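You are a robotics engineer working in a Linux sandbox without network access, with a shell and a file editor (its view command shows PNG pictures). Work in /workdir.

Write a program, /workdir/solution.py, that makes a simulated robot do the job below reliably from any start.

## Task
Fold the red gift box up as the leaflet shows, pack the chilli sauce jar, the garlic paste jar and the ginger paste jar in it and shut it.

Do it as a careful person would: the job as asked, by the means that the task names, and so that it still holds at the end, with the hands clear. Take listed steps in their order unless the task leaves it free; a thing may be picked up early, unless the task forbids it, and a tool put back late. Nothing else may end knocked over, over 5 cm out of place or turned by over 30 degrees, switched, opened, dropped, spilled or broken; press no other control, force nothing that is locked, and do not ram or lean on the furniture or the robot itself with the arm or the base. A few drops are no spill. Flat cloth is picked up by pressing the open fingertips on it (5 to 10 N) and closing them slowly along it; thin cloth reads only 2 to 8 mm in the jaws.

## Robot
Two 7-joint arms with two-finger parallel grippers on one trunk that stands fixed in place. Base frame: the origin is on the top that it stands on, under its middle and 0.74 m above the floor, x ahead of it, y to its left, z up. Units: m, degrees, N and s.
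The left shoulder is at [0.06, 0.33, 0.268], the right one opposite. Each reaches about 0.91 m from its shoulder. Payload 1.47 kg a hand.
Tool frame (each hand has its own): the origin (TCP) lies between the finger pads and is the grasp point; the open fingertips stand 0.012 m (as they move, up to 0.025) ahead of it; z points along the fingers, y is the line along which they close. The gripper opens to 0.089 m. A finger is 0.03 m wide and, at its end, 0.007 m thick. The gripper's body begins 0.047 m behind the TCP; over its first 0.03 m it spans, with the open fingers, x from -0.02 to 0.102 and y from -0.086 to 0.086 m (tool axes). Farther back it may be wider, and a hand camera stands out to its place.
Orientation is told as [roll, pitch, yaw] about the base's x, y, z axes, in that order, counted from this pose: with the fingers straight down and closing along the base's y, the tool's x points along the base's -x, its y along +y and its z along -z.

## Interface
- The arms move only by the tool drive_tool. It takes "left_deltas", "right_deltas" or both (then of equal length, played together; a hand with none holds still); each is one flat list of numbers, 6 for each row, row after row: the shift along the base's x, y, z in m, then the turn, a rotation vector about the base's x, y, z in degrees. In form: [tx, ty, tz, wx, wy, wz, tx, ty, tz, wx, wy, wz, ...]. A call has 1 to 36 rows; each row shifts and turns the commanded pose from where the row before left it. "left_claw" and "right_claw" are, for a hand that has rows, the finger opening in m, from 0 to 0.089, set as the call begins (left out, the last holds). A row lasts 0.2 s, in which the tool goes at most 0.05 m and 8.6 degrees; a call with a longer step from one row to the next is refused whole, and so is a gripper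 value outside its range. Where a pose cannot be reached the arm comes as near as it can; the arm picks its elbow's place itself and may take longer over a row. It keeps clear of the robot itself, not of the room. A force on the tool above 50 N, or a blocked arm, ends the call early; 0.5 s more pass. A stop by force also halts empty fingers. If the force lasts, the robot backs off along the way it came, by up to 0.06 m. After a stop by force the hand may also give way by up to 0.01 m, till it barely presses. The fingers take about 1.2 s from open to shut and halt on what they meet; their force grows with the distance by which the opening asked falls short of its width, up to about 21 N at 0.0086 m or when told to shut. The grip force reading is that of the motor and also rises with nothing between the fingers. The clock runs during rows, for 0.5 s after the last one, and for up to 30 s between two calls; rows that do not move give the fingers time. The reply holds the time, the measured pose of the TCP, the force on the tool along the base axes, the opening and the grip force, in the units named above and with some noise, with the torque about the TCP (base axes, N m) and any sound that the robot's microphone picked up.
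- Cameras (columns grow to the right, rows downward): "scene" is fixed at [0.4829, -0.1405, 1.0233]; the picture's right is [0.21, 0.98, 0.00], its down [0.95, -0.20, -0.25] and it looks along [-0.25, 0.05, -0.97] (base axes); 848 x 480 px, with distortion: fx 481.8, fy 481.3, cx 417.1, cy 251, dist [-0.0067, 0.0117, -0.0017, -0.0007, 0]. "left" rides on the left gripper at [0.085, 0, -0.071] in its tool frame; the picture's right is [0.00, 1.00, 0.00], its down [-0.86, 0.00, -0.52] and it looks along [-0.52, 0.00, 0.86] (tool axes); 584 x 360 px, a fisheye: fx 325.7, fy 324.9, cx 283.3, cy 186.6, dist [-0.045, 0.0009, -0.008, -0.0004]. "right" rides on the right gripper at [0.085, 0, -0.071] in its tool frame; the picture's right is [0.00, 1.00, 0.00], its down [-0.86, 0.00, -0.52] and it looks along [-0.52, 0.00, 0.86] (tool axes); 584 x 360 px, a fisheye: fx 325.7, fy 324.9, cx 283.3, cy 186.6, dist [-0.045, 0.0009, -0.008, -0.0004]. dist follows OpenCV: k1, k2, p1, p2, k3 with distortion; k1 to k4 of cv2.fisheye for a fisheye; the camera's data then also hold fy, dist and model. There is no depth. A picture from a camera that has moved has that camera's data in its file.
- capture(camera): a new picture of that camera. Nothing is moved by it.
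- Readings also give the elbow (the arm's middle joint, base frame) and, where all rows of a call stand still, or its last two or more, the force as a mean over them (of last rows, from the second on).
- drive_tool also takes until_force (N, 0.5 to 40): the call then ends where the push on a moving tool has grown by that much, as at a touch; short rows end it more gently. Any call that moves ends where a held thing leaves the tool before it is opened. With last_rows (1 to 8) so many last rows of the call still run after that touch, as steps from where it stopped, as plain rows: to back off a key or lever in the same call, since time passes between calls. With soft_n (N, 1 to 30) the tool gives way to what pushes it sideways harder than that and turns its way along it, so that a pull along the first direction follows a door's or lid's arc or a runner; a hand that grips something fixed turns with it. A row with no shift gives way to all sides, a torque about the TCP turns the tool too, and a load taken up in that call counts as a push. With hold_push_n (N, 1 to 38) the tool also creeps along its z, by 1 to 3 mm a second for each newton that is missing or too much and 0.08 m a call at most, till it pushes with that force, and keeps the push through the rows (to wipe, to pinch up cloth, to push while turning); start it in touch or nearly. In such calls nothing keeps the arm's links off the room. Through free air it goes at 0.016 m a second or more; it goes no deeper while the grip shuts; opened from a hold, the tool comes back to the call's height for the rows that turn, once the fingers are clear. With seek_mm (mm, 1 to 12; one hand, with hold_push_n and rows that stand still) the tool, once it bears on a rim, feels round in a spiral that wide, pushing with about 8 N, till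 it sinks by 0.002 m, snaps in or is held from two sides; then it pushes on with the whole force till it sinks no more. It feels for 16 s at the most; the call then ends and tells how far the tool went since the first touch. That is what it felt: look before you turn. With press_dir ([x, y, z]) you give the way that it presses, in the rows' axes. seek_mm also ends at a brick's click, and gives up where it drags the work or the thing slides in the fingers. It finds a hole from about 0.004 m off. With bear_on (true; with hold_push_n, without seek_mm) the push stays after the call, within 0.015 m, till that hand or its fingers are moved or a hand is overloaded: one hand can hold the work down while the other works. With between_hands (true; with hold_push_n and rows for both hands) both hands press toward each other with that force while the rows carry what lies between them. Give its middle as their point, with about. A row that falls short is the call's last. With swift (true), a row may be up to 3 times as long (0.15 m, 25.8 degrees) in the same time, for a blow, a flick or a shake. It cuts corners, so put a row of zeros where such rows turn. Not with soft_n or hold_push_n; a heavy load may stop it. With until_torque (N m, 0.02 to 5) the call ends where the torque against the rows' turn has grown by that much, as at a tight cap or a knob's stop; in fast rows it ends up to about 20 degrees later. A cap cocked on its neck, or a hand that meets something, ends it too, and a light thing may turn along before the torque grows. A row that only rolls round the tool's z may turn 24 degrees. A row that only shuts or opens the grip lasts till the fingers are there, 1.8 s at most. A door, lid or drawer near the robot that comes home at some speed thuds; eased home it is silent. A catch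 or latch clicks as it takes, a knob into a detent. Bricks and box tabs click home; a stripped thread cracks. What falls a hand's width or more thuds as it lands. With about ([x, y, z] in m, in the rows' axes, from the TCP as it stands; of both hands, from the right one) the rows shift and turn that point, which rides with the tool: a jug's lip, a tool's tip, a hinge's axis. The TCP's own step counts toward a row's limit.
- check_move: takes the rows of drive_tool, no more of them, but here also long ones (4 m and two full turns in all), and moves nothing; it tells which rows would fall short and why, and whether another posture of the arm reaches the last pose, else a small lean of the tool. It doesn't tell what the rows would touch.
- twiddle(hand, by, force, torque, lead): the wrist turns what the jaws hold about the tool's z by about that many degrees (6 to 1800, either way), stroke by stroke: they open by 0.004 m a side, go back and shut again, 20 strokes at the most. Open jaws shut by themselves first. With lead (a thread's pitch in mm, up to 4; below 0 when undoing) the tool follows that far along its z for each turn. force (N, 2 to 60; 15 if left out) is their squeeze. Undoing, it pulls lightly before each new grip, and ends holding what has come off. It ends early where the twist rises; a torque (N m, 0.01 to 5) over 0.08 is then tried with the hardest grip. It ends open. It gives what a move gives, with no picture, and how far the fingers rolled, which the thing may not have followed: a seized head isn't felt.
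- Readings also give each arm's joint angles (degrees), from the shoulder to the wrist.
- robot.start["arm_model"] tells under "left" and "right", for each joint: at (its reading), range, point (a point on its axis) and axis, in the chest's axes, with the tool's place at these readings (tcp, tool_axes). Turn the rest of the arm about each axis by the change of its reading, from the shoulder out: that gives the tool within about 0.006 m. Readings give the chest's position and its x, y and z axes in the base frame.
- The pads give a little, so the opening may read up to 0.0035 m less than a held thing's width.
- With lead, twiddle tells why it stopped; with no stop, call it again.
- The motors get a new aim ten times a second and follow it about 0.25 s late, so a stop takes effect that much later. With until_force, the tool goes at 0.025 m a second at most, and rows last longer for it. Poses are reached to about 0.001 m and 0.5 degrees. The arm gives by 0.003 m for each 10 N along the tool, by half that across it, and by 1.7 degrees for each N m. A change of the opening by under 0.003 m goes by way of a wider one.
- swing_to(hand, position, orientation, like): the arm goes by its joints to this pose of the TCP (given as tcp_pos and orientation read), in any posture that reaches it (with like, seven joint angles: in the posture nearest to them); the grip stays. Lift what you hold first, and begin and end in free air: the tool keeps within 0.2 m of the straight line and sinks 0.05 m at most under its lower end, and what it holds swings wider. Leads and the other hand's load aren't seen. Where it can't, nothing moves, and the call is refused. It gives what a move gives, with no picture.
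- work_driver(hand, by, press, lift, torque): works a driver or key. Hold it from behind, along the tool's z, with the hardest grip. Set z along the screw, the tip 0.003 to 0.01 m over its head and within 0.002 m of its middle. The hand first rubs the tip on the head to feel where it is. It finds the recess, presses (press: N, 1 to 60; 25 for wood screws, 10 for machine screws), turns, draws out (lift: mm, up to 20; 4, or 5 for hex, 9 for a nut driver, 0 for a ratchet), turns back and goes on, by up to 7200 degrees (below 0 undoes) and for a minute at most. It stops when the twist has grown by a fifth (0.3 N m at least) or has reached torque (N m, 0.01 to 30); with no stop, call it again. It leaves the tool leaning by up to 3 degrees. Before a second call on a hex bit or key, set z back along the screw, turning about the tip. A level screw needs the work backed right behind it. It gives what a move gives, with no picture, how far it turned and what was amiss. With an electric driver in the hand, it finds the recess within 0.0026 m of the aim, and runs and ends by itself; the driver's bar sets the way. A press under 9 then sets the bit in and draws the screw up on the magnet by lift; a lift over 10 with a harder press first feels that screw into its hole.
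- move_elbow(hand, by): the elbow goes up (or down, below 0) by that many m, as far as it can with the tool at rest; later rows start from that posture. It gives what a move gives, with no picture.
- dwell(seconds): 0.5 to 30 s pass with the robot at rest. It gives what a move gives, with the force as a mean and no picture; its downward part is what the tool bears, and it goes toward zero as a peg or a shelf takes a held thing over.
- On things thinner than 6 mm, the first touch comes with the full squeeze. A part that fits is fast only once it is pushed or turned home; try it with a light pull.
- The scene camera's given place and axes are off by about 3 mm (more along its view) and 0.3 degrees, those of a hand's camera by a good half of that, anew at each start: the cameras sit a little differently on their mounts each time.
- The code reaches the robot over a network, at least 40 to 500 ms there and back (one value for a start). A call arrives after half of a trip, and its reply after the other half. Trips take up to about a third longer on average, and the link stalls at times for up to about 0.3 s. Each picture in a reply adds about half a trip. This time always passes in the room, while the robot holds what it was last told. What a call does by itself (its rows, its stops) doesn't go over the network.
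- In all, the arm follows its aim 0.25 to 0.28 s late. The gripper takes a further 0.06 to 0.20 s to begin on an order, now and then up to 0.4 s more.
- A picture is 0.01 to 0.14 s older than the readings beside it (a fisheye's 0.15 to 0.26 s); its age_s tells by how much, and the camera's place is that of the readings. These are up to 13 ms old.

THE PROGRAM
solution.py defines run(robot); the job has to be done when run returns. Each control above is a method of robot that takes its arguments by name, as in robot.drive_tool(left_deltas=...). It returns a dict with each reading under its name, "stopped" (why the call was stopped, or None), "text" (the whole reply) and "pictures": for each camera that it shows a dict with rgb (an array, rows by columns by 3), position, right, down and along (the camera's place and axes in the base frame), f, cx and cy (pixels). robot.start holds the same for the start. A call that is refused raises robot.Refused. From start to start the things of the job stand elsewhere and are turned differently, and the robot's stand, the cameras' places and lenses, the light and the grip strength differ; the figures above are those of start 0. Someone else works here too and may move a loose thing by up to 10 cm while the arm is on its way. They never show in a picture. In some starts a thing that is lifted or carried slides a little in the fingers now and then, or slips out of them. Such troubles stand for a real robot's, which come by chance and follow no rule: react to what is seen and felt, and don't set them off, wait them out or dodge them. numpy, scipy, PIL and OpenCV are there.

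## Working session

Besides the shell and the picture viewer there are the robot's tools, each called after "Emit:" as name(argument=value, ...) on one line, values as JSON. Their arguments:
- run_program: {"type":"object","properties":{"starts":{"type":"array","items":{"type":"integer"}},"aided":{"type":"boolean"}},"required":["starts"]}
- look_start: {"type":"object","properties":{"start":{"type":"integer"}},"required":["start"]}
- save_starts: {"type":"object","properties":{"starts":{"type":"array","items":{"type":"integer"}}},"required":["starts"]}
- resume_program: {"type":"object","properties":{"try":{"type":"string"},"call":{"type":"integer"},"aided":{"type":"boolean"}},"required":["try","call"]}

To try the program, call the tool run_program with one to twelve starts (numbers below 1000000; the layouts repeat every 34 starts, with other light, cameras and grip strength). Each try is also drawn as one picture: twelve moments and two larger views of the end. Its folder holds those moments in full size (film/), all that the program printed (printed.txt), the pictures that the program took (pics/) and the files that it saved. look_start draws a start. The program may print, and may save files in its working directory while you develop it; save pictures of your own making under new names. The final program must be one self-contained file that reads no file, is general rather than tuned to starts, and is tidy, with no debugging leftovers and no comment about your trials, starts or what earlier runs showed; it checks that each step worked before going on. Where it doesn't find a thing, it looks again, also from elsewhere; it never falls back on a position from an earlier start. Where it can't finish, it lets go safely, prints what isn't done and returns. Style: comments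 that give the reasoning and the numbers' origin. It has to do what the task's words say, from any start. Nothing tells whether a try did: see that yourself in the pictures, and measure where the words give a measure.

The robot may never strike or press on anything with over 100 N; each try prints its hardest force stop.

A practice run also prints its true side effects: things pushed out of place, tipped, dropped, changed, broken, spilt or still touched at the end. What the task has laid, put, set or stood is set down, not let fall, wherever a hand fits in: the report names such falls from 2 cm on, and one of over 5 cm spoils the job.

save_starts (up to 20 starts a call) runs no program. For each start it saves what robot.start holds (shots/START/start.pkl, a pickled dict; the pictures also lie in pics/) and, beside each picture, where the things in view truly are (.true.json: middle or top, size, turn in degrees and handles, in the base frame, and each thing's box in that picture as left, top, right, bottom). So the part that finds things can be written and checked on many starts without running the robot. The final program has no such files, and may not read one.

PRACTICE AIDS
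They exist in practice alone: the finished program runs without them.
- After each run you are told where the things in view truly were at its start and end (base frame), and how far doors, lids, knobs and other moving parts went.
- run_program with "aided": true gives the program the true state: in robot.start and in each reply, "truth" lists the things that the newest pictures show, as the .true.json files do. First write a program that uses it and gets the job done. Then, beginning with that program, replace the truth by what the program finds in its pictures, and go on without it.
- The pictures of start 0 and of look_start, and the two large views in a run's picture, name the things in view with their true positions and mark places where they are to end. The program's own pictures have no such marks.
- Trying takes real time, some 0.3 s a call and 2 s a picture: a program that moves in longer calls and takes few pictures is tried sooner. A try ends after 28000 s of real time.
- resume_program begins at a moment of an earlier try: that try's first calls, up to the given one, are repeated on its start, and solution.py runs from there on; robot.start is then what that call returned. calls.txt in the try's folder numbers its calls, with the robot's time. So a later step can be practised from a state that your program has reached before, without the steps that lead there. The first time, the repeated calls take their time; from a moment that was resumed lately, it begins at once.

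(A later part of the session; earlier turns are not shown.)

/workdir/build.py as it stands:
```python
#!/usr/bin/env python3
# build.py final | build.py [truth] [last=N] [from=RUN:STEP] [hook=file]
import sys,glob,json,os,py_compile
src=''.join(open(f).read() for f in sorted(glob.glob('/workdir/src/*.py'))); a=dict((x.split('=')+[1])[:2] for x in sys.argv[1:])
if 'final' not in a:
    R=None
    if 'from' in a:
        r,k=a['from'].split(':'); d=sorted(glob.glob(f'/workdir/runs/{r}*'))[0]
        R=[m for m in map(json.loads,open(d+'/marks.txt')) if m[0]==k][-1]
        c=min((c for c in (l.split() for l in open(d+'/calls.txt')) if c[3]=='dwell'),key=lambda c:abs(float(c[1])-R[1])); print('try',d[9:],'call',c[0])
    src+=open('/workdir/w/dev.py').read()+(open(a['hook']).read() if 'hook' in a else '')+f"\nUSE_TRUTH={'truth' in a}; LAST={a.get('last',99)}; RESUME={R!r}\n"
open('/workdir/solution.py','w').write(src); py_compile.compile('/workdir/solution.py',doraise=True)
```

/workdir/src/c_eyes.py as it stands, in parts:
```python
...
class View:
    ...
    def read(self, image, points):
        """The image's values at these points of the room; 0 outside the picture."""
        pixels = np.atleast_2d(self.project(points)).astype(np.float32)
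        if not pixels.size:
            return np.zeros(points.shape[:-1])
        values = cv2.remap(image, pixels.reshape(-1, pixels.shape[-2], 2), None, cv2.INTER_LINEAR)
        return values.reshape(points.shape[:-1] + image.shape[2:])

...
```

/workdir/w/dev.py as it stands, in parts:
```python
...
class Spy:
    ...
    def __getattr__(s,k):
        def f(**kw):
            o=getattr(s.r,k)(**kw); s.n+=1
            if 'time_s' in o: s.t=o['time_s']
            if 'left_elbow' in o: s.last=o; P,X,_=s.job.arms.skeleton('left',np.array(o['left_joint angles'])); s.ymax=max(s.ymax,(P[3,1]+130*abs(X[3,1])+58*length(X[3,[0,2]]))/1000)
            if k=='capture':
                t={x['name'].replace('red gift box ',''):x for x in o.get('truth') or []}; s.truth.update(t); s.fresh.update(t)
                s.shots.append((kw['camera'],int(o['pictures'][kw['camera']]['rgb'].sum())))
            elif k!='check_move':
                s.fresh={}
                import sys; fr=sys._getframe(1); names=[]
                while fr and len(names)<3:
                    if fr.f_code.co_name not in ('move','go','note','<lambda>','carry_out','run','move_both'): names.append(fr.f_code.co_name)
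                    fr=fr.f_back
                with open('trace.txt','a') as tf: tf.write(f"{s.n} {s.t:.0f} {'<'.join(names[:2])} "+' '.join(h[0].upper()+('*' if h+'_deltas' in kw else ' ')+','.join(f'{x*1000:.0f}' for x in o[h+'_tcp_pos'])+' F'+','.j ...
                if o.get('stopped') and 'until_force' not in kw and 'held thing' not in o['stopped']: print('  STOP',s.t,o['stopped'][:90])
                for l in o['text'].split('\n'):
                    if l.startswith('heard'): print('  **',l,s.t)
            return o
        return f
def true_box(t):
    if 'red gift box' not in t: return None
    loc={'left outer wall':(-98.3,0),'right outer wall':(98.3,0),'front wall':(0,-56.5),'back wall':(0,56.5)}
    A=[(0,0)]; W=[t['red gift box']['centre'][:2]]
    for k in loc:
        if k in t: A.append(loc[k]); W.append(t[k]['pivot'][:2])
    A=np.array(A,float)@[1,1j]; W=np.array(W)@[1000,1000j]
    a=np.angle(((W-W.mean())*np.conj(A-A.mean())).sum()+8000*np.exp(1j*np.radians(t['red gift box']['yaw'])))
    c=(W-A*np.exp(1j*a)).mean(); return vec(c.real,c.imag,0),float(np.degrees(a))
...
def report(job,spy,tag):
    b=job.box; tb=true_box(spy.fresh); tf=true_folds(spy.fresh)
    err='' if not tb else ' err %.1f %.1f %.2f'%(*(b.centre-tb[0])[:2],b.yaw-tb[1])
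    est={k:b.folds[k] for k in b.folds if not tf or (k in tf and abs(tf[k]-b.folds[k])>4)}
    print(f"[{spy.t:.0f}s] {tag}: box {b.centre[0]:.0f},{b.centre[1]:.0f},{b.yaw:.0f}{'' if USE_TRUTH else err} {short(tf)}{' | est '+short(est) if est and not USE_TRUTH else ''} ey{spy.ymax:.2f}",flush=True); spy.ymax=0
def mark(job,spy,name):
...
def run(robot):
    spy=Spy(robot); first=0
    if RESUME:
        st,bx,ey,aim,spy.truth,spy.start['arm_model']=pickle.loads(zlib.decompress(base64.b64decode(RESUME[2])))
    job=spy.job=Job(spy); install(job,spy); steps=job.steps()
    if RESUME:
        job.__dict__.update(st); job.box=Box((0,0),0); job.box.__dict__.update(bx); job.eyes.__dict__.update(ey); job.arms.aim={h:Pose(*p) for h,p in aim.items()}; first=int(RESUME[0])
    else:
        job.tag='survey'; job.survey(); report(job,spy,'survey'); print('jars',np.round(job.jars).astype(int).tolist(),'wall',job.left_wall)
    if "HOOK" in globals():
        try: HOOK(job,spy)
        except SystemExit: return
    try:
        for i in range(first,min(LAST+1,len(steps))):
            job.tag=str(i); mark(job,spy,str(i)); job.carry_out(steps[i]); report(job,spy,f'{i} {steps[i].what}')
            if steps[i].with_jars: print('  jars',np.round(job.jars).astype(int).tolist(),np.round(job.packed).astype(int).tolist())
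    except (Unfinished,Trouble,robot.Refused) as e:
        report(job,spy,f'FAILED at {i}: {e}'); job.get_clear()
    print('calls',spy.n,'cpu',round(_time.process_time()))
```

Emit:
run_program(starts=[22], aided=true)

```text
start 22: the program ran to its end; ended at 128 s after 768 calls; force stops 0; side effects: none; picture: runs/060_start22/film.png
truly, at the start (base frame, m): red gift box middle [0.283, 0.022, 0.002], turned 78.0 degrees; chilli sauce jar middle [0.225, 0.3, 0.02], turned 26.0 degrees; red gift box inside top [0.279, 0.023, 0.003], turned 78.0 degrees; garlic paste jar middle [0.029, 0.215, 0.02], turned -137.0 degrees; ginger paste jar middle [0.251, -0.313, 0.02], turned 119.0 degrees; red gift box left front ear middle [0.345, -0.114, 0.002], turned to -0.0 degrees (shut 90.0, open 0.0); red gift box front wall middle [0.37, 0.004, 0.002], turned to 0.0 degrees (shut 90.0, open 0.0); red gift box left outer wall middle [0.257, -0.106, 0.002], turned to -0.0 degrees (shut 90.0, open 0.0); red gift box left wall top middle [0.249, -0.142, 0.002], turned to 0.0 degrees (shut 90.0, open 0.0); red gift box right inner wall middle [0.324, 0.22, 0.002], turned to 0.0 degrees (shut 90.0, open 0.0); red gift box left inner wall middle [0.242, -0.176, 0.002], turned to 0.0 degrees (shut 90.0, open 0.0); red gift box right wall top middle [0.317, 0.185, 0.002], turned to 0.0 degrees (shut 90.0, open 0.0); red gift box right outer wall middle [0.31, 0.15, 0.002], turned to -0.0 degrees (shut 90.0, open 0.0); red gift box left back ear middle [0.173, -0.078, 0.002], turned to 0.0 degrees (shut 90.0, open 0.0); red gift box right front ear middle [0.393, 0.121, 0.002], turned to -0.0 degrees (shut 90.0, open 0.0); red gift box back wall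 middle [0.196, 0.04, 0.002], turned to -0.0 degrees (shut 90.0, open 0.0)
truly, at the end (base frame, m): red gift box middle [0.283, 0.022, 0.002], turned 78.0 degrees; chilli sauce jar middle [0.225, 0.3, 0.02], turned 26.0 degrees; red gift box inside top [0.279, 0.023, 0.003], turned 78.0 degrees; garlic paste jar middle [0.029, 0.215, 0.02], turned -137.0 degrees; ginger paste jar middle [0.251, -0.313, 0.02], turned 119.0 degrees; red gift box right inner wall middle [0.324, 0.22, 0.002], turned to 0.0 degrees (shut 90.0, open 0.0); red gift box right wall top middle [0.317, 0.185, 0.002], turned to 0.0 degrees (shut 90.0, open 0.0); red gift box right outer wall middle [0.31, 0.15, 0.002], turned to -0.0 degrees (shut 90.0, open 0.0); red gift box right front ear middle [0.393, 0.121, 0.002], turned to -0.0 degrees (shut 90.0, open 0.0); red gift box left inner wall middle [0.242, -0.176, 0.002], turned to 0.0 degrees (shut 90.0, open 0.0); red gift box left front ear middle [0.345, -0.114, 0.002], turned to -0.0 degrees (shut 90.0, open 0.0); red gift box left wall top middle [0.249, -0.142, 0.002], turned to 0.0 degrees (shut 90.0, open 0.0); red gift box right back ear middle [0.222, 0.157, 0.002], turned to 0.0 degrees (shut 90.0, open 0.0); red gift box left outer wall middle [0.257, -0.106, 0.002], turned to -0.0 degrees (shut 90.0, open 0.0); red gift box right lid wing middle [0.133, 0.166, 0.002], turned to 0.0 degrees (shut 90.0, open 0.0); red gift box front wall middle [0.37, 0.004, 0.002], turned to 0.0 degrees (shut 90.0, open 0.0)
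truly, parts that move: red gift box left front ear turns from 90 (shut) to 0 (open) degrees: -0 at the start, -0 to -0 on the way, -0 at the end; red gift box front wall turns from 90 (shut) to 0 (open) degrees: 0 at the start, 0 to 0 on the way, 0 at the end; red gift box left outer wall turns from 90 (shut) to 0 (open) degrees: -0 at the start, -0 to -0 on the way, -0 at the end; red gift box left wall top turns from 90 (shut) to 0 (open) degrees: 0 at the start, 0 to 0 on the way, 0 at the end; red gift box right inner wall turns from 90 (shut) to 0 (open) degrees: 0 at the start, 0 to 0 on the way, 0 at the end; red gift box left inner wall turns from 90 (shut) to 0 (open) degrees: 0 at the start, 0 to 0 on the way, 0 at the end; red gift box right wall top turns from 90 (shut) to 0 (open) degrees: 0 at the start, 0 to 0 on the way, 0 at the end; red gift box right outer wall turns from 90 (shut) to 0 (open) degrees: -0 at the start, -0 to -0 on the way, -0 at the end
[36s] survey: box 284,22,78  | est  ey0.48
jars [[250, -314], [225, 299], [30, 215]] wall 677
4 530 l10 l20 r28 Pl Pr Pl 22
6 530 l10 l28 Pr Pl Pl 19
10 530 l10 l15 Pl Pl Pr 19
11 530 l10 l28 Pl Pl Pr 20
13 530 l10 l15 Pl Pl Pr 20
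16 530 l10 r0 l10 Pl Pl Pr 27
17 530 l10 l15 Pl Pl Pr 19
23 530 l10 l20 Pl Pl Pr 19
30 530 l10 l28 Pr Pl Pl 20
32 530 l10 l20 Pl Pl Pr 17
33 530 l10 l20 Pr Pl Pl 19
 -40 ..XXXXXXXrXXOOOXXrXXXXXX.....
  15 .XXOOOOXllrOOOOOrrrrOOOOr....
  70 .lXOOOOOllllOOOrrrrOOOOOr....
 125 .llXOOOlllllllrrrrrrOOOrr....
 180 ..llllllllllllrrrrrrrrrr.....
 235 .....lllllllllrrrrrrrr.......
 290 .....lllllllllrrrrrrrr.......
 345 .....lllllllllrrrrrrrr.......
```

```bash
cd /workdir && python3 - <<'E'
s=open('w/dev.py').read()
s=s.replace("def true_box(t):","def log(*a,**k):\n    with open('log.txt','a') as f: print(*a,file=f)\ndef true_box(t):")
s=s.replace("print('  **',l,s.t)","log('  **',l,s.t)")
s=s.replace("""    print(f"[{spy.t:.0f}s] {tag}""","""    (print if 'FAIL' in tag or spy.ymax>job.left_wall/1000-0.01 else log)(f"[{spy.t:.0f}s] {tag}""")
s=s.replace("print('jars',np.round","log('jars',np.round").replace("print('  jars',np.round","log('  jars',np.round")
s=s.replace("    print('calls',spy.n,","    print('ended',job.tag,'calls',spy.n,")
open('w/dev.py','w').write(s)
E
./build.py
```

```text
(no output)
```

Emit:
run_program(starts=[3,7,13,22,0,4,5,6,8,9,10,11], aided=true)

```text
start 3: the program ran to its end; ended at 814 s after 471 calls; force stops 0; side effects: none; picture: runs/061_start3/film.png
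truly, at the start (base frame, m): red gift box middle [0.228, -0.085, 0.002], turned 73.0 degrees; chilli sauce jar middle [0.277, 0.185, 0.02], turned -13.0 degrees; red gift box inside top [0.225, -0.083, 0.003], turned 73.0 degrees; garlic paste jar middle [0.101, 0.232, 0.02], turned -92.0 degrees; ginger paste jar middle [0.226, -0.417, 0.02], turned -106.0 degrees; red gift box left front ear middle [0.278, -0.225, 0.002], turned to -0.0 degrees (shut 90.0, open 0.0); red gift box right front ear middle [0.347, 0.005, 0.002], turned to -0.0 degrees (shut 90.0, open 0.0); red gift box right inner wall middle [0.286, 0.109, 0.002], turned to 0.0 degrees (shut 90.0, open 0.0); red gift box right wall top middle [0.276, 0.075, 0.002], turned to 0.0 degrees (shut 90.0, open 0.0); red gift box right outer wall middle [0.266, 0.041, 0.002], turned to -0.0 degrees (shut 90.0, open 0.0); red gift box front wall middle [0.313, -0.11, 0.002], turned to 0.0 degrees (shut 90.0, open 0.0); red gift box left outer wall middle [0.191, -0.21, 0.002], turned to -0.0 degrees (shut 90.0, open 0.0); red gift box left wall top middle [0.181, -0.244, 0.002], turned to 0.0 degrees (shut 90.0, open 0.0); red gift box left inner wall middle [0.171, -0.278, 0.002], turned to 0.0 degrees (shut 90.0, open 0.0); red gift box right back ear middle [0.179, 0.055, 0.002], turned to 0.0 degrees (shut 90.0, open 0.0); red gift box left back ear middle [0.11, -0.175, 0.002], turned to 0.0 degrees (shut 90.0, open 0.0)
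truly, at the end (base frame, m): red gift box middle [0.248, 0.0, 0.002], turned 89.0 degrees; red gift box right wall top middle [0.25, 0.096, 0.067], turned to 79.5 degrees (shut 90.0, open 0.0); red gift box left wall top middle [0.246, -0.095, 0.067], turned to 80.5 degrees (shut 90.0, open 0.0); red gift box right front ear middle [0.285, 0.095, 0.035], turned to 89.5 degrees (shut 90.0, open 0.0); red gift box left front ear middle [0.281, -0.096, 0.035], turned to 89.5 degrees (shut 90.0, open 0.0); red gift box right lid wing middle [0.249, 0.088, 0.041], turned to 89.1 degrees (shut 90.0, open 0.0); red gift box right outer wall middle [0.25, 0.099, 0.034], turned to 89.7 degrees (shut 90.0, open 0.0); red gift box right inner wall middle [0.25, 0.092, 0.036], turned to 99.8 degrees (shut 90.0, open 0.0); red gift box left lid wing middle [0.245, -0.087, 0.041], turned to 89.1 degrees (shut 90.0, open 0.0); red gift box left outer wall middle [0.246, -0.098, 0.034], turned to 89.6 degrees (shut 90.0, open 0.0); red gift box left inner wall middle [0.246, -0.091, 0.036], turned to 98.8 degrees (shut 90.0, open 0.0); red gift box front wall middle [0.308, -0.001, 0.034], turned to 84.2 degrees (shut 90.0, open 0.0); red gift box lid middle [0.248, 0.0, 0.065], turned to 91.1 degrees (shut 90.0, open 0.0); red gift box tuck flap middle [0.302, -0.001, 0.034], turned to 88.3 degrees (shut 90.0, open 0.0); red gift box back wall middle [0.192, 0.002, 0.034], turned to 90.8 degrees (shut 90.0, open 0.0)
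truly, parts that move: red gift box left front ear turns from 90 (shut) to 0 (open) degrees: -0 at the start, -28.9 to 171.4 on the way, 89.5 at the end; red gift box right front ear turns from 90 (shut) to 0 (open) degrees: -0 at the start, -28.9 to 169.9 on the way, 89.5 at the end; red gift box right inner wall turns from 90 (shut) to 0 (open) degrees: 0 at the start, 0 to 114.7 on the way, 99.8 at the end; red gift box right wall top turns from 90 (shut) to 0 (open) degrees: 0 at the start, -0.5 to 84.3 on the way, 79.5 at the end; red gift box right outer wall turns from 90 (shut) to 0 (open) degrees: -0 at the start, -0.1 to 90.4 on the way, 89.7 at the end; red gift box front wall turns from 90 (shut) to 0 (open) degrees: 0 at the start, -5.6 to 147.5 on the way, 84.2 at the end; red gift box left outer wall turns from 90 (shut) to 0 (open) degrees: -0 at the start, -0 to 90.4 on the way, 89.6 at the end; red gift box left wall top turns from 90 (shut) to 0 (open) degrees: 0 at the start, -0.7 to 91.4 on the way, 80.5 at the end
ended 11 calls 471 cpu 28

start 7: the program ran to its end; ended at 965 s after 485 calls; force stops 2, the hardest at 51 N; side effects: none; picture: runs/061_start7/film.png
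truly, at the start (base frame, m): red gift box middle [0.271, 0.104, 0.002], turned 108.0 degrees; chilli sauce jar middle [0.332, 0.442, 0.02], turned 41.0 degrees; red gift box inside top [0.267, 0.103, 0.003], turned 108.0 degrees; garlic paste jar middle [0.227, 0.437, 0.02], turned 171.0 degrees; ginger paste jar middle [0.085, -0.189, 0.02], turned -48.0 degrees; red gift box left front ear middle [0.392, 0.018, 0.002], turned to -0.0 degrees (shut 90.0, open 0.0); red gift box left wall top middle [0.323, -0.054, 0.002], turned to 0.0 degrees (shut 90.0, open 0.0); red gift box left outer wall middle [0.312, -0.02, 0.002], turned to -0.0 degrees (shut 90.0, open 0.0); red gift box left inner wall middle [0.335, -0.088, 0.002], turned to 0.0 degrees (shut 90.0, open 0.0); red gift box front wall middle [0.355, 0.132, 0.002], turned to 0.0 degrees (shut 90.0, open 0.0); red gift box left back ear middle [0.226, -0.037, 0.002], turned to 0.0 degrees (shut 90.0, open 0.0); red gift box right inner wall middle [0.207, 0.296, 0.002], turned to 0.0 degrees (shut 90.0, open 0.0); red gift box right front ear middle [0.316, 0.246, 0.002], turned to -0.0 degrees (shut 90.0, open 0.0); red gift box right wall top middle [0.218, 0.263, 0.002], turned to 0.0 degrees (shut 90.0, open 0.0); red gift box back wall middle [0.186, 0.076, 0.002], turned to -0.0 degrees (shut 90.0, open 0.0); red gift box right outer wall middle [0.23, 0.228, 0.002], turned to -0.0 degrees (shut 90.0, open 0.0)
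truly, at the end (base frame, m): red gift box middle [0.25, -0.021, 0.002], turned 78.0 degrees; chilli sauce jar middle [0.332, 0.442, 0.02], turned 41.0 degrees; red gift box inside top [0.246, -0.02, 0.003], turned 78.0 degrees; garlic paste jar middle [0.227, 0.437, 0.02], turned 171.0 degrees; ginger paste jar middle [0.268, -0.344, 0.02], turned -123.0 degrees; red gift box right lid wing middle [0.207, 0.102, 0.121], turned to 0.2 degrees (shut 90.0, open 0.0); red gift box right wall top middle [0.27, 0.072, 0.067], turned to 90.9 degrees (shut 90.0, open 0.0); red gift box left front ear middle [0.261, -0.121, 0.033], turned to 88.3 degrees (shut 90.0, open 0.0); red gift box tuck flap middle [0.176, -0.005, 0.204], turned to -0.0 degrees (shut 90.0, open 0.0); red gift box right outer wall middle [0.27, 0.076, 0.034], turned to 89.6 degrees (shut 90.0, open 0.0); red gift box front wall middle [0.306, -0.033, 0.034], turned to 88.8 degrees (shut 90.0, open 0.0); red gift box right inner wall middle [0.269, 0.069, 0.034], turned to 88.5 degrees (shut 90.0, open 0.0); red gift box left lid wing middle [0.161, -0.115, 0.121], turned to 1.0 degrees (shut 90.0, open 0.0); red gift box lid middle [0.184, -0.006, 0.121], turned to 0.1 degrees (shut 90.0, open 0.0); red gift box left back ear middle [0.196, -0.107, 0.035], turned to 89.2 degrees (shut 90.0, open 0.0); red gift box left outer wall middle [0.222, -0.149, 0.002], turned to 0.6 degrees (shut 90.0, open 0.0)
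truly, parts that move: red gift box left front ear turns from 90 (shut) to 0 (open) degrees: -0 at the start, -48 to 167.7 on the way, 88.3 at the end; red gift box left wall top turns from 90 (shut) to 0 (open) degrees: 0 at the start, 0 to 0.2 on the way, 0.1 at the end; red gift box left outer wall turns from 90 (shut) to 0 (open) degrees: -0 at the start, -0 to 4.1 on the way, 0.6 at the end; red gift box left inner wall turns from 90 (shut) to 0 (open) degrees: 0 at the start, 0 to 0.2 on the way, 0.1 at the end; red gift box front wall turns from 90 (shut) to 0 (open) degrees: 0 at the start, -5.7 to 152.7 on the way, 88.8 at the end; red gift box left back ear turns from 90 (shut) to 0 (open) degrees: 0 at the start, -25.8 to 169.3 on the way, 89.2 at the end; red gift box right inner wall turns from 90 (shut) to 0 (open) degrees: 0 at the start, 0 to 119.9 on the way, 88.5 at the end; red gift box right front ear turns from 90 (shut) to 0 (open) degrees: -0 at the start, -48 to 172 on the way, 89.5 at the end
  STOP 578.6 stopped in row 6 (left hand): the force on the tool passed its limit at 51 N (the readings
roll a side wall in: stopped in row 6 (left hand): the force on the tool passed its limit at 51 N (the readings are from after the stop); the commanded pose is now the measured one
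  STOP 677.1 stopped in row 3 (left hand): the force on the tool passed its limit at 50 N (the readings
roll a side wall in: stopped in row 3 (left hand): the force on the tool passed its limit at 50 N (the readings are from after the stop); the commanded pose is now the measured one
[963s] FAILED at 7: it did not work in several tries: box 249,-21,78 err -0.3 -0.4 -0.27 be+=90 be-=89 f=89 fe+=90 fe-=88 i+=88 o+=90 r+=91 | est be+=60 fe+=65 ey0.46
ended 7 calls 485 cpu 21

start 13: the program ran to its end; ended at 910 s after 546 calls; force stops 0; side effects: none; picture: runs/061_start13/film.png
truly, at the start (base frame, m): red gift box middle [0.186, -0.088, 0.002], turned 99.0 degrees; chilli sauce jar middle [0.287, 0.149, 0.02], turned 20.0 degrees; red gift box inside top [0.182, -0.088, 0.003], turned 99.0 degrees; garlic paste jar middle [0.062, 0.118, 0.02], turned -22.0 degrees; ginger paste jar middle [0.198, -0.611, 0.02], turned 120.0 degrees; red gift box front wall middle [0.273, -0.073, 0.002], turned to 0.0 degrees (shut 90.0, open 0.0); red gift box right front ear middle [0.252, 0.045, 0.002], turned to -0.0 degrees (shut 90.0, open 0.0); red gift box left inner wall middle [0.219, -0.287, 0.002], turned to 0.0 degrees (shut 90.0, open 0.0); red gift box left front ear middle [0.292, -0.192, 0.002], turned to -0.0 degrees (shut 90.0, open 0.0); red gift box left wall top middle [0.213, -0.252, 0.002], turned to 0.0 degrees (shut 90.0, open 0.0); red gift box left outer wall middle [0.207, -0.217, 0.002], turned to -0.0 degrees (shut 90.0, open 0.0); red gift box right outer wall middle [0.164, 0.042, 0.002], turned to -0.0 degrees (shut 90.0, open 0.0); red gift box right wall top middle [0.158, 0.077, 0.002], turned to 0.0 degrees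 (shut 90.0, open 0.0); red gift box right inner wall middle [0.152, 0.112, 0.002], turned to 0.0 degrees (shut 90.0, open 0.0)
truly, at the end (base frame, m): red gift box middle [0.249, 0.0, 0.002], turned 88.0 degrees; red gift box right wall top middle [0.252, 0.095, 0.067], turned to 74.5 degrees (shut 90.0, open 0.0); red gift box left wall top middle [0.246, -0.095, 0.067], turned to 79.9 degrees (shut 90.0, open 0.0); red gift box right front ear middle [0.285, 0.094, 0.034], turned to 89.5 degrees (shut 90.0, open 0.0); red gift box left front ear middle [0.279, -0.096, 0.034], turned to 89.5 degrees (shut 90.0, open 0.0); red gift box right lid wing middle [0.25, 0.087, 0.04], turned to 89.1 degrees (shut 90.0, open 0.0); red gift box right inner wall middle [0.252, 0.091, 0.036], turned to 104.6 degrees (shut 90.0, open 0.0); red gift box right outer wall middle [0.252, 0.098, 0.034], turned to 89.8 degrees (shut 90.0, open 0.0); red gift box left lid wing middle [0.245, -0.087, 0.04], turned to 89.1 degrees (shut 90.0, open 0.0); red gift box left outer wall middle [0.246, -0.098, 0.034], turned to 89.7 degrees (shut 90.0, open 0.0); red gift box left inner wall middle [0.246, -0.091, 0.036], turned to 99.4 degrees (shut 90.0, open 0.0); red gift box front wall middle [0.307, -0.002, 0.034], turned to 86.8 degrees (shut 90.0, open 0.0); red gift box lid middle [0.248, 0.0, 0.064], turned to 91.2 degrees (shut 90.0, open 0.0); red gift box tuck flap middle [0.303, -0.002, 0.033], turned to 88.3 degrees (shut 90.0, open 0.0); red gift box back wall middle [0.193, 0.002, 0.034], turned to 91.2 degrees (shut 90.0, open 0.0)
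truly, parts that move: red gift box front wall turns from 90 (shut) to 0 (open) degrees: 0 at the start, -6.9 to 146.8 on the way, 86.8 at the end; red gift box right front ear turns from 90 (shut) to 0 (open) degrees: -0 at the start, -27.8 to 172 on the way, 89.5 at the end; red gift box left inner wall turns from 90 (shut) to 0 (open) degrees: 0 at the start, 0 to 109.7 on the way, 99.4 at the end; red gift box left front ear turns from 90 (shut) to 0 (open) degrees: -0 at the start, -27.8 to 171.2 on the way, 89.5 at the end; red gift box left wall top turns from 90 (shut) to 0 (open) degrees: 0 at the start, 0 to 90.4 on the way, 79.9 at the end; red gift box left outer wall turns from 90 (shut) to 0 (open) degrees: -0 at the start, -0 to 90.4 on the way, 89.7 at the end; red gift box right outer wall turns from 90 (shut) to 0 (open) degrees: -0 at the start, -0.9 to 90.4 on the way, 89.8 at the end; red gift box right wall top turns from 90 (shut) to 0 (open) degrees: 0 at the start, -0.3 to 79.7 on the way, 74.5 at the end
pack the jars: the jar is no longer where it was
ended 11 calls 546 cpu 65

start 22: the program ran to its end; ended at 825 s after 479 calls; force stops 0; side effects: none; picture: runs/061_start22/film.png
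truly, at the start (base frame, m): red gift box middle [0.283, 0.022, 0.002], turned 78.0 degrees; chilli sauce jar middle [0.225, 0.3, 0.02], turned 26.0 degrees; red gift box inside top [0.279, 0.023, 0.003], turned 78.0 degrees; garlic paste jar middle [0.029, 0.215, 0.02], turned -137.0 degrees; ginger paste jar middle [0.251, -0.313, 0.02], turned 119.0 degrees; red gift box left front ear middle [0.345, -0.114, 0.002], turned to -0.0 degrees (shut 90.0, open 0.0); red gift box front wall middle [0.37, 0.004, 0.002], turned to 0.0 degrees (shut 90.0, open 0.0); red gift box left outer wall middle [0.257, -0.106, 0.002], turned to -0.0 degrees (shut 90.0, open 0.0); red gift box left wall top middle [0.249, -0.142, 0.002], turned to 0.0 degrees (shut 90.0, open 0.0); red gift box right inner wall middle [0.324, 0.22, 0.002], turned to 0.0 degrees (shut 90.0, open 0.0); red gift box left inner wall middle [0.242, -0.176, 0.002], turned to 0.0 degrees (shut 90.0, open 0.0); red gift box right wall top middle [0.317, 0.185, 0.002], turned to 0.0 degrees (shut 90.0, open 0.0); red gift box right outer wall middle [0.31, 0.15, 0.002], turned to -0.0 degrees (shut 90.0, open 0.0); red gift box left back ear middle [0.173, -0.078, 0.002], turned to 0.0 degrees (shut 90.0, open 0.0); red gift box right front ear middle [0.393, 0.121, 0.002], turned to -0.0 degrees (shut 90.0, open 0.0); red gift box back wall middle [0.196, 0.04, 0.002], turned to -0.0 degrees (shut 90.0, open 0.0)
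truly, at the end (base frame, m): red gift box middle [0.246, 0.001, 0.002], turned 87.0 degrees; red gift box right wall top middle [0.252, 0.097, 0.067], turned to 83.7 degrees (shut 90.0, open 0.0); red gift box left wall top middle [0.241, -0.094, 0.067], turned to 80.2 degrees (shut 90.0, open 0.0); red gift box right front ear middle [0.286, 0.094, 0.035], turned to 89.5 degrees (shut 90.0, open 0.0); red gift box left front ear middle [0.276, -0.095, 0.035], turned to 89.5 degrees (shut 90.0, open 0.0); red gift box right lid wing middle [0.25, 0.089, 0.041], turned to 88.8 degrees (shut 90.0, open 0.0); red gift box right outer wall middle [0.252, 0.1, 0.034], turned to 89.6 degrees (shut 90.0, open 0.0); red gift box right inner wall middle [0.252, 0.093, 0.035], turned to 95.9 degrees (shut 90.0, open 0.0); red gift box left lid wing middle [0.24, -0.086, 0.041], turned to 89.1 degrees (shut 90.0, open 0.0); red gift box left outer wall middle [0.241, -0.097, 0.034], turned to 89.6 degrees (shut 90.0, open 0.0); red gift box left inner wall middle [0.241, -0.09, 0.036], turned to 99.0 degrees (shut 90.0, open 0.0); red gift box front wall middle [0.306, -0.002, 0.034], turned to 84.2 degrees (shut 90.0, open 0.0); red gift box lid middle [0.246, 0.001, 0.065], turned to 90.8 degrees (shut 90.0, open 0.0); red gift box tuck flap middle [0.3, -0.002, 0.034], turned to 88.6 degrees (shut 90.0, open 0.0); red gift box back wall middle [0.191, 0.005, 0.034], turned to 91.2 degrees (shut 90.0, open 0.0)
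truly, parts that move: red gift box left front ear turns from 90 (shut) to 0 (open) degrees: -0 at the start, -22.8 to 170.9 on the way, 89.5 at the end; red gift box front wall turns from 90 (shut) to 0 (open) degrees: 0 at the start, -4.4 to 144.9 on the way, 84.2 at the end; red gift box left outer wall turns from 90 (shut) to 0 (open) degrees: -0 at the start, -0 to 90.4 on the way, 89.6 at the end; red gift box left wall top turns from 90 (shut) to 0 (open) degrees: 0 at the start, 0 to 92.7 on the way, 80.2 at the end; red gift box right inner wall turns from 90 (shut) to 0 (open) degrees: 0 at the start, 0 to 121 on the way, 95.9 at the end; red gift box left inner wall turns from 90 (shut) to 0 (open) degrees: 0 at the start, 0 to 109.5 on the way, 99 at the end; red gift box right wall top turns from 90 (shut) to 0 (open) degrees: 0 at the start, -0.4 to 88.9 on the way, 83.7 at the end; red gift box right outer wall turns from 90 (shut) to 0 (open) degrees: -0 at the start, -0.3 to 90.4 on the way, 89.6 at the end
ended 11 calls 479 cpu 32

start 0: the program ran to its end; ended at 827 s after 475 calls; force stops 0; side effects: none; picture: runs/061_start0/film.png
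truly, at the start (base frame, m): red gift box middle [0.251, -0.059, 0.002], turned 88.0 degrees; chilli sauce jar middle [0.097, 0.223, 0.02], turned 16.0 degrees; red gift box inside top [0.247, -0.058, 0.003], turned 88.0 degrees; garlic paste jar middle [0.31, 0.214, 0.02], turned 159.0 degrees; ginger paste jar middle [0.27, -0.418, 0.02], turned 119.0 degrees; red gift box right front ear middle [0.344, 0.058, 0.002], turned to -0.0 degrees (shut 90.0, open 0.0); red gift box left front ear middle [0.334, -0.182, 0.002], turned to -0.0 degrees (shut 90.0, open 0.0); red gift box right inner wall middle [0.26, 0.143, 0.002], turned to 0.0 degrees (shut 90.0, open 0.0); red gift box left inner wall middle [0.242, -0.261, 0.002], turned to 0.0 degrees (shut 90.0, open 0.0); red gift box left wall top middle [0.244, -0.225, 0.002], turned to 0.0 degrees (shut 90.0, open 0.0); red gift box right wall top middle [0.258, 0.108, 0.002], turned to 0.0 degrees (shut 90.0, open 0.0); red gift box left outer wall middle [0.245, -0.189, 0.002], turned to -0.0 degrees (shut 90.0, open 0.0); red gift box right outer wall middle [0.257, 0.072, 0.002], turned to -0.0 degrees (shut 90.0, open 0.0); red gift box front wall middle [0.34, -0.062, 0.002], turned to 0.0 degrees (shut 90.0, open 0.0); red gift box left back ear middle [0.158, -0.175, 0.002], turned to 0.0 degrees (shut 90.0, open 0.0); red gift box right back ear middle [0.169, 0.065, 0.002], turned to 0.0 degrees (shut 90.0, open 0.0)
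truly, at the end (base frame, m): red gift box middle [0.254, 0.0, 0.002], turned 89.0 degrees; red gift box left wall top middle [0.252, -0.095, 0.067], turned to 80.7 degrees (shut 90.0, open 0.0); red gift box right wall top middle [0.255, 0.095, 0.067], turned to 83.7 degrees (shut 90.0, open 0.0); red gift box left front ear middle [0.288, -0.096, 0.035], turned to 89.5 degrees (shut 90.0, open 0.0); red gift box right front ear middle [0.291, 0.095, 0.035], turned to 89.6 degrees (shut 90.0, open 0.0); red gift box left lid wing middle [0.249, -0.087, 0.041], turned to 89.1 degrees (shut 90.0, open 0.0); red gift box right lid wing middle [0.252, 0.088, 0.041], turned to 89.0 degrees (shut 90.0, open 0.0); red gift box left outer wall middle [0.252, -0.098, 0.034], turned to 89.6 degrees (shut 90.0, open 0.0); red gift box left inner wall middle [0.252, -0.091, 0.036], turned to 98.6 degrees (shut 90.0, open 0.0); red gift box right outer wall middle [0.256, 0.099, 0.034], turned to 89.6 degrees (shut 90.0, open 0.0); red gift box right inner wall middle [0.255, 0.091, 0.035], turned to 95.6 degrees (shut 90.0, open 0.0); red gift box front wall middle [0.314, -0.001, 0.034], turned to 83.5 degrees (shut 90.0, open 0.0); red gift box lid middle [0.251, 0.0, 0.065], turned to 93.0 degrees (shut 90.0, open 0.0); red gift box tuck flap middle [0.307, -0.001, 0.034], turned to 86.1 degrees (shut 90.0, open 0.0); red gift box back wall middle [0.197, 0.001, 0.034], turned to 88.8 degrees (shut 90.0, open 0.0)
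truly, parts that move: red gift box right front ear turns from 90 (shut) to 0 (open) degrees: -0 at the start, -22.8 to 170.1 on the way, 89.6 at the end; red gift box left front ear turns from 90 (shut) to 0 (open) degrees: -0 at the start, -22.8 to 169.9 on the way, 89.5 at the end; red gift box right inner wall turns from 90 (shut) to 0 (open) degrees: 0 at the start, 0 to 117.3 on the way, 95.6 at the end; red gift box left inner wall turns from 90 (shut) to 0 (open) degrees: 0 at the start, -0.2 to 109.3 on the way, 98.6 at the end; red gift box left wall top turns from 90 (shut) to 0 (open) degrees: 0 at the start, 0 to 92.8 on the way, 80.7 at the end; red gift box right wall top turns from 90 (shut) to 0 (open) degrees: 0 at the start, -0.4 to 88.6 on the way, 83.7 at the end; red gift box left outer wall turns from 90 (shut) to 0 (open) degrees: -0 at the start, -0 to 90.4 on the way, 89.6 at the end; red gift box right outer wall turns from 90 (shut) to 0 (open) degrees: -0 at the start, -0.1 to 90.4 on the way, 89.6 at the end
ended 11 calls 475 cpu 37

start 4: the program ran to its end; ended at 995 s after 479 calls; force stops 0; side effects: none; picture: runs/061_start4/film.png
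truly, at the start (base frame, m): red gift box middle [0.264, -0.021, 0.002], turned 99.0 degrees; chilli sauce jar middle [0.22, 0.286, 0.02], turned 22.0 degrees; red gift box inside top [0.26, -0.021, 0.003], turned 99.0 degrees; garlic paste jar middle [0.348, 0.202, 0.02], turned -31.0 degrees; ginger paste jar middle [0.108, -0.225, 0.02], turned 117.0 degrees; red gift box left front ear middle [0.368, -0.126, 0.002], turned to -0.0 degrees (shut 90.0, open 0.0); red gift box left wall top middle [0.289, -0.186, 0.002], turned to 0.0 degrees (shut 90.0, open 0.0); red gift box left outer wall middle [0.283, -0.15, 0.002], turned to -0.0 degrees (shut 90.0, open 0.0); red gift box left inner wall middle [0.294, -0.22, 0.002], turned to 0.0 degrees (shut 90.0, open 0.0); red gift box front wall middle [0.351, -0.007, 0.002], turned to 0.0 degrees (shut 90.0, open 0.0); red gift box right front ear middle [0.332, 0.111, 0.002], turned to -0.0 degrees (shut 90.0, open 0.0); red gift box left back ear middle [0.195, -0.152, 0.002], turned to 0.0 degrees (shut 90.0, open 0.0); red gift box right inner wall middle [0.233, 0.179, 0.002], turned to 0.0 degrees (shut 90.0, open 0.0); red gift box right wall top middle [0.239, 0.144, 0.002], turned to 0.0 degrees (shut 90.0, open 0.0); red gift box right outer wall middle [0.244, 0.109, 0.002], turned to -0.0 degrees (shut 90.0, open 0.0); red gift box back wall middle [0.176, -0.034, 0.002], turned to -0.0 degrees (shut 90.0, open 0.0)
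truly, at the end (base frame, m): red gift box right wall top middle [0.25, 0.095, 0.067], turned to 80.6 degrees (shut 90.0, open 0.0); red gift box left wall top middle [0.243, -0.095, 0.067], turned to 80.2 degrees (shut 90.0, open 0.0); red gift box right front ear middle [0.285, 0.094, 0.035], turned to 89.5 degrees (shut 90.0, open 0.0); red gift box left front ear middle [0.278, -0.096, 0.035], turned to 89.5 degrees (shut 90.0, open 0.0); red gift box right lid wing middle [0.249, 0.087, 0.041], turned to 89.1 degrees (shut 90.0, open 0.0); red gift box right outer wall middle [0.25, 0.098, 0.034], turned to 89.6 degrees (shut 90.0, open 0.0); red gift box left lid wing middle [0.242, -0.087, 0.041], turned to 89.1 degrees (shut 90.0, open 0.0); red gift box right inner wall middle [0.25, 0.091, 0.036], turned to 98.7 degrees (shut 90.0, open 0.0); red gift box left outer wall middle [0.243, -0.099, 0.034], turned to 89.6 degrees (shut 90.0, open 0.0); red gift box left inner wall middle [0.243, -0.091, 0.036], turned to 99.1 degrees (shut 90.0, open 0.0); red gift box front wall middle [0.306, -0.002, 0.034], turned to 83.5 degrees (shut 90.0, open 0.0); red gift box lid middle [0.246, 0.0, 0.065], turned to 90.7 degrees (shut 90.0, open 0.0); red gift box tuck flap middle [0.3, -0.002, 0.034], turned to 88.7 degrees (shut 90.0, open 0.0)
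truly, parts that move: red gift box left front ear turns from 90 (shut) to 0 (open) degrees: -0 at the start, -22.3 to 170.6 on the way, 89.5 at the end; red gift box left wall top turns from 90 (shut) to 0 (open) degrees: 0 at the start, 0 to 91.8 on the way, 80.2 at the end; red gift box left outer wall turns from 90 (shut) to 0 (open) degrees: -0 at the start, -0 to 90.4 on the way, 89.6 at the end; red gift box left inner wall turns from 90 (shut) to 0 (open) degrees: 0 at the start, 0 to 109.9 on the way, 99.1 at the end; red gift box front wall turns from 90 (shut) to 0 (open) degrees: 0 at the start, -4.3 to 144.8 on the way, 83.5 at the end; red gift box right front ear turns from 90 (shut) to 0 (open) degrees: -0 at the start, -22.3 to 170.7 on the way, 89.5 at the end; red gift box left back ear turns from 90 (shut) to 0 (open) degrees: 0 at the start, -27.4 to 168.6 on the way, 89.5 at the end; red gift box right inner wall turns from 90 (shut) to 0 (open) degrees: 0 at the start, 0 to 114.4 on the way, 98.7 at the end
ended 11 calls 479 cpu 30

start 5: the program ran to its end; ended at 952 s after 468 calls; force stops 0; side effects: none; picture: runs/061_start5/film.png
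truly, at the start (base frame, m): red gift box middle [0.212, 0.105, 0.002], turned 91.0 degrees; chilli sauce jar middle [0.28, 0.383, 0.02], turned 51.0 degrees; red gift box inside top [0.208, 0.105, 0.003], turned 91.0 degrees; garlic paste jar middle [0.35, 0.283, 0.02], turned -99.0 degrees; ginger paste jar middle [0.252, -0.32, 0.02], turned 69.0 degrees; red gift box left front ear middle [0.301, -0.014, 0.002], turned to -0.0 degrees (shut 90.0, open 0.0); red gift box front wall middle [0.3, 0.106, 0.002], turned to 0.0 degrees (shut 90.0, open 0.0); red gift box right front ear middle [0.297, 0.226, 0.002], turned to -0.0 degrees (shut 90.0, open 0.0); red gift box right inner wall middle [0.208, 0.307, 0.002], turned to 0.0 degrees (shut 90.0, open 0.0); red gift box left outer wall middle [0.214, -0.026, 0.002], turned to -0.0 degrees (shut 90.0, open 0.0); red gift box left wall top middle [0.215, -0.062, 0.002], turned to 0.0 degrees (shut 90.0, open 0.0); red gift box right wall top middle [0.209, 0.272, 0.002], turned to 0.0 degrees (shut 90.0, open 0.0); red gift box left inner wall middle [0.215, -0.097, 0.002], turned to 0.0 degrees (shut 90.0, open 0.0); red gift box right outer wall middle [0.209, 0.236, 0.002], turned to -0.0 degrees (shut 90.0, open 0.0); red gift box left back ear middle [0.126, -0.017, 0.002], turned to 0.0 degrees (shut 90.0, open 0.0)
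truly, at the end (base frame, m): red gift box left wall top middle [0.243, -0.096, 0.067], turned to 80.2 degrees (shut 90.0, open 0.0); red gift box right wall top middle [0.247, 0.094, 0.067], turned to 78.5 degrees (shut 90.0, open 0.0); red gift box left front ear middle [0.278, -0.097, 0.035], turned to 89.5 degrees (shut 90.0, open 0.0); red gift box right front ear middle [0.281, 0.093, 0.035], turned to 89.5 degrees (shut 90.0, open 0.0); red gift box left lid wing middle [0.242, -0.089, 0.04], turned to 89.1 degrees (shut 90.0, open 0.0); red gift box right lid wing middle [0.246, 0.086, 0.04], turned to 89.1 degrees (shut 90.0, open 0.0); red gift box left outer wall middle [0.243, -0.1, 0.034], turned to 89.6 degrees (shut 90.0, open 0.0); red gift box left inner wall middle [0.243, -0.093, 0.036], turned to 99.1 degrees (shut 90.0, open 0.0); red gift box right outer wall middle [0.247, 0.097, 0.034], turned to 89.7 degrees (shut 90.0, open 0.0); red gift box right inner wall middle [0.247, 0.09, 0.036], turned to 100.8 degrees (shut 90.0, open 0.0); red gift box front wall middle [0.305, -0.002, 0.034], turned to 84.4 degrees (shut 90.0, open 0.0); red gift box lid middle [0.245, -0.001, 0.064], turned to 91.2 degrees (shut 90.0, open 0.0); red gift box tuck flap middle [0.299, -0.002, 0.033], turned to 88.2 degrees (shut 90.0, open 0.0)
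truly, parts that move: red gift box left front ear turns from 90 (shut) to 0 (open) degrees: -0 at the start, -23.3 to 169.7 on the way, 89.5 at the end; red gift box front wall turns from 90 (shut) to 0 (open) degrees: 0 at the start, -3.1 to 145.1 on the way, 84.4 at the end; red gift box right front ear turns from 90 (shut) to 0 (open) degrees: -0 at the start, -23.3 to 171.8 on the way, 89.5 at the end; red gift box right inner wall turns from 90 (shut) to 0 (open) degrees: 0 at the start, 0 to 113.1 on the way, 100.8 at the end; red gift box left outer wall turns from 90 (shut) to 0 (open) degrees: -0 at the start, -0 to 90.4 on the way, 89.6 at the end; red gift box left wall top turns from 90 (shut) to 0 (open) degrees: 0 at the start, -0.1 to 91.5 on the way, 80.2 at the end; red gift box right wall top turns from 90 (shut) to 0 (open) degrees: 0 at the start, -0.5 to 83.4 on the way, 78.5 at the end; red gift box left inner wall turns from 90 (shut) to 0 (open) degrees: 0 at the start, -0.1 to 110.7 on the way, 99.1 at the end
ended 11 calls 468 cpu 31

start 6: the program ran to its end; ended at 188 s after 114 calls; force stops 0; side effects: none; picture: runs/061_start6/film.png
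truly, at the start (base frame, m): red gift box middle [0.284, -0.133, 0.002], turned 108.0 degrees; chilli sauce jar middle [0.285, 0.204, 0.02], turned 124.0 degrees; red gift box inside top [0.28, -0.134, 0.003], turned 108.0 degrees; garlic paste jar middle [0.127, 0.213, 0.02], turned 170.0 degrees; ginger paste jar middle [0.308, -0.416, 0.02], turned -93.0 degrees; red gift box left inner wall middle [0.345, -0.325, 0.002], turned to 0.0 degrees (shut 90.0, open 0.0); red gift box left wall top middle [0.335, -0.292, 0.002], turned to 0.0 degrees (shut 90.0, open 0.0); red gift box left front ear middle [0.404, -0.221, 0.002], turned to -0.0 degrees (shut 90.0, open 0.0); red gift box left outer wall middle [0.324, -0.258, 0.002], turned to -0.0 degrees (shut 90.0, open 0.0); red gift box right front ear middle [0.331, 0.008, 0.002], turned to -0.0 degrees (shut 90.0, open 0.0); red gift box right inner wall middle [0.223, 0.06, 0.002], turned to 0.0 degrees (shut 90.0, open 0.0); red gift box right wall top middle [0.234, 0.026, 0.002], turned to 0.0 degrees (shut 90.0, open 0.0); red gift box right outer wall middle [0.245, -0.008, 0.002], turned to -0.0 degrees (shut 90.0, open 0.0); red gift box left back ear middle [0.237, -0.274, 0.002], turned to 0.0 degrees (shut 90.0, open 0.0); red gift box front wall middle [0.369, -0.106, 0.002], turned to 0.0 degrees (shut 90.0, open 0.0); red gift box right back ear middle [0.164, -0.045, 0.002], turned to 0.0 degrees (shut 90.0, open 0.0)
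truly, at the end (base frame, m): red gift box middle [0.284, -0.133, 0.002], turned 108.0 degrees; chilli sauce jar middle [0.269, 0.487, 0.02], turned -177.0 degrees; red gift box inside top [0.28, -0.134, 0.003], turned 108.0 degrees; garlic paste jar middle [0.127, 0.213, 0.02], turned 170.0 degrees; ginger paste jar middle [0.308, -0.416, 0.02], turned -93.0 degrees; red gift box front wall middle [0.369, -0.106, 0.002], turned to 0.0 degrees (shut 90.0, open 0.0); red gift box left front ear middle [0.404, -0.221, 0.002], turned to -0.0 degrees (shut 90.0, open 0.0); red gift box left outer wall middle [0.324, -0.258, 0.002], turned to -0.0 degrees (shut 90.0, open 0.0); red gift box left wall top middle [0.335, -0.292, 0.002], turned to 0.0 degrees (shut 90.0, open 0.0); red gift box right front ear middle [0.331, 0.008, 0.002], turned to -0.0 degrees (shut 90.0, open 0.0); red gift box left inner wall middle [0.345, -0.325, 0.002], turned to 0.0 degrees (shut 90.0, open 0.0); red gift box right inner wall middle [0.223, 0.06, 0.002], turned to 0.0 degrees (shut 90.0, open 0.0); red gift box back wall middle [0.199, -0.16, 0.002], turned to -0.0 degrees (shut 90.0, open 0.0); red gift box left back ear middle [0.237, -0.274, 0.002], turned to 0.0 degrees (shut 90.0, open 0.0); red gift box right wall top middle [0.234, 0.026, 0.002], turned to 0.0 degrees (shut 90.0, open 0.0); red gift box right outer wall middle [0.245, -0.008, 0.002], turned to -0.0 degrees (shut 90.0, open 0.0)
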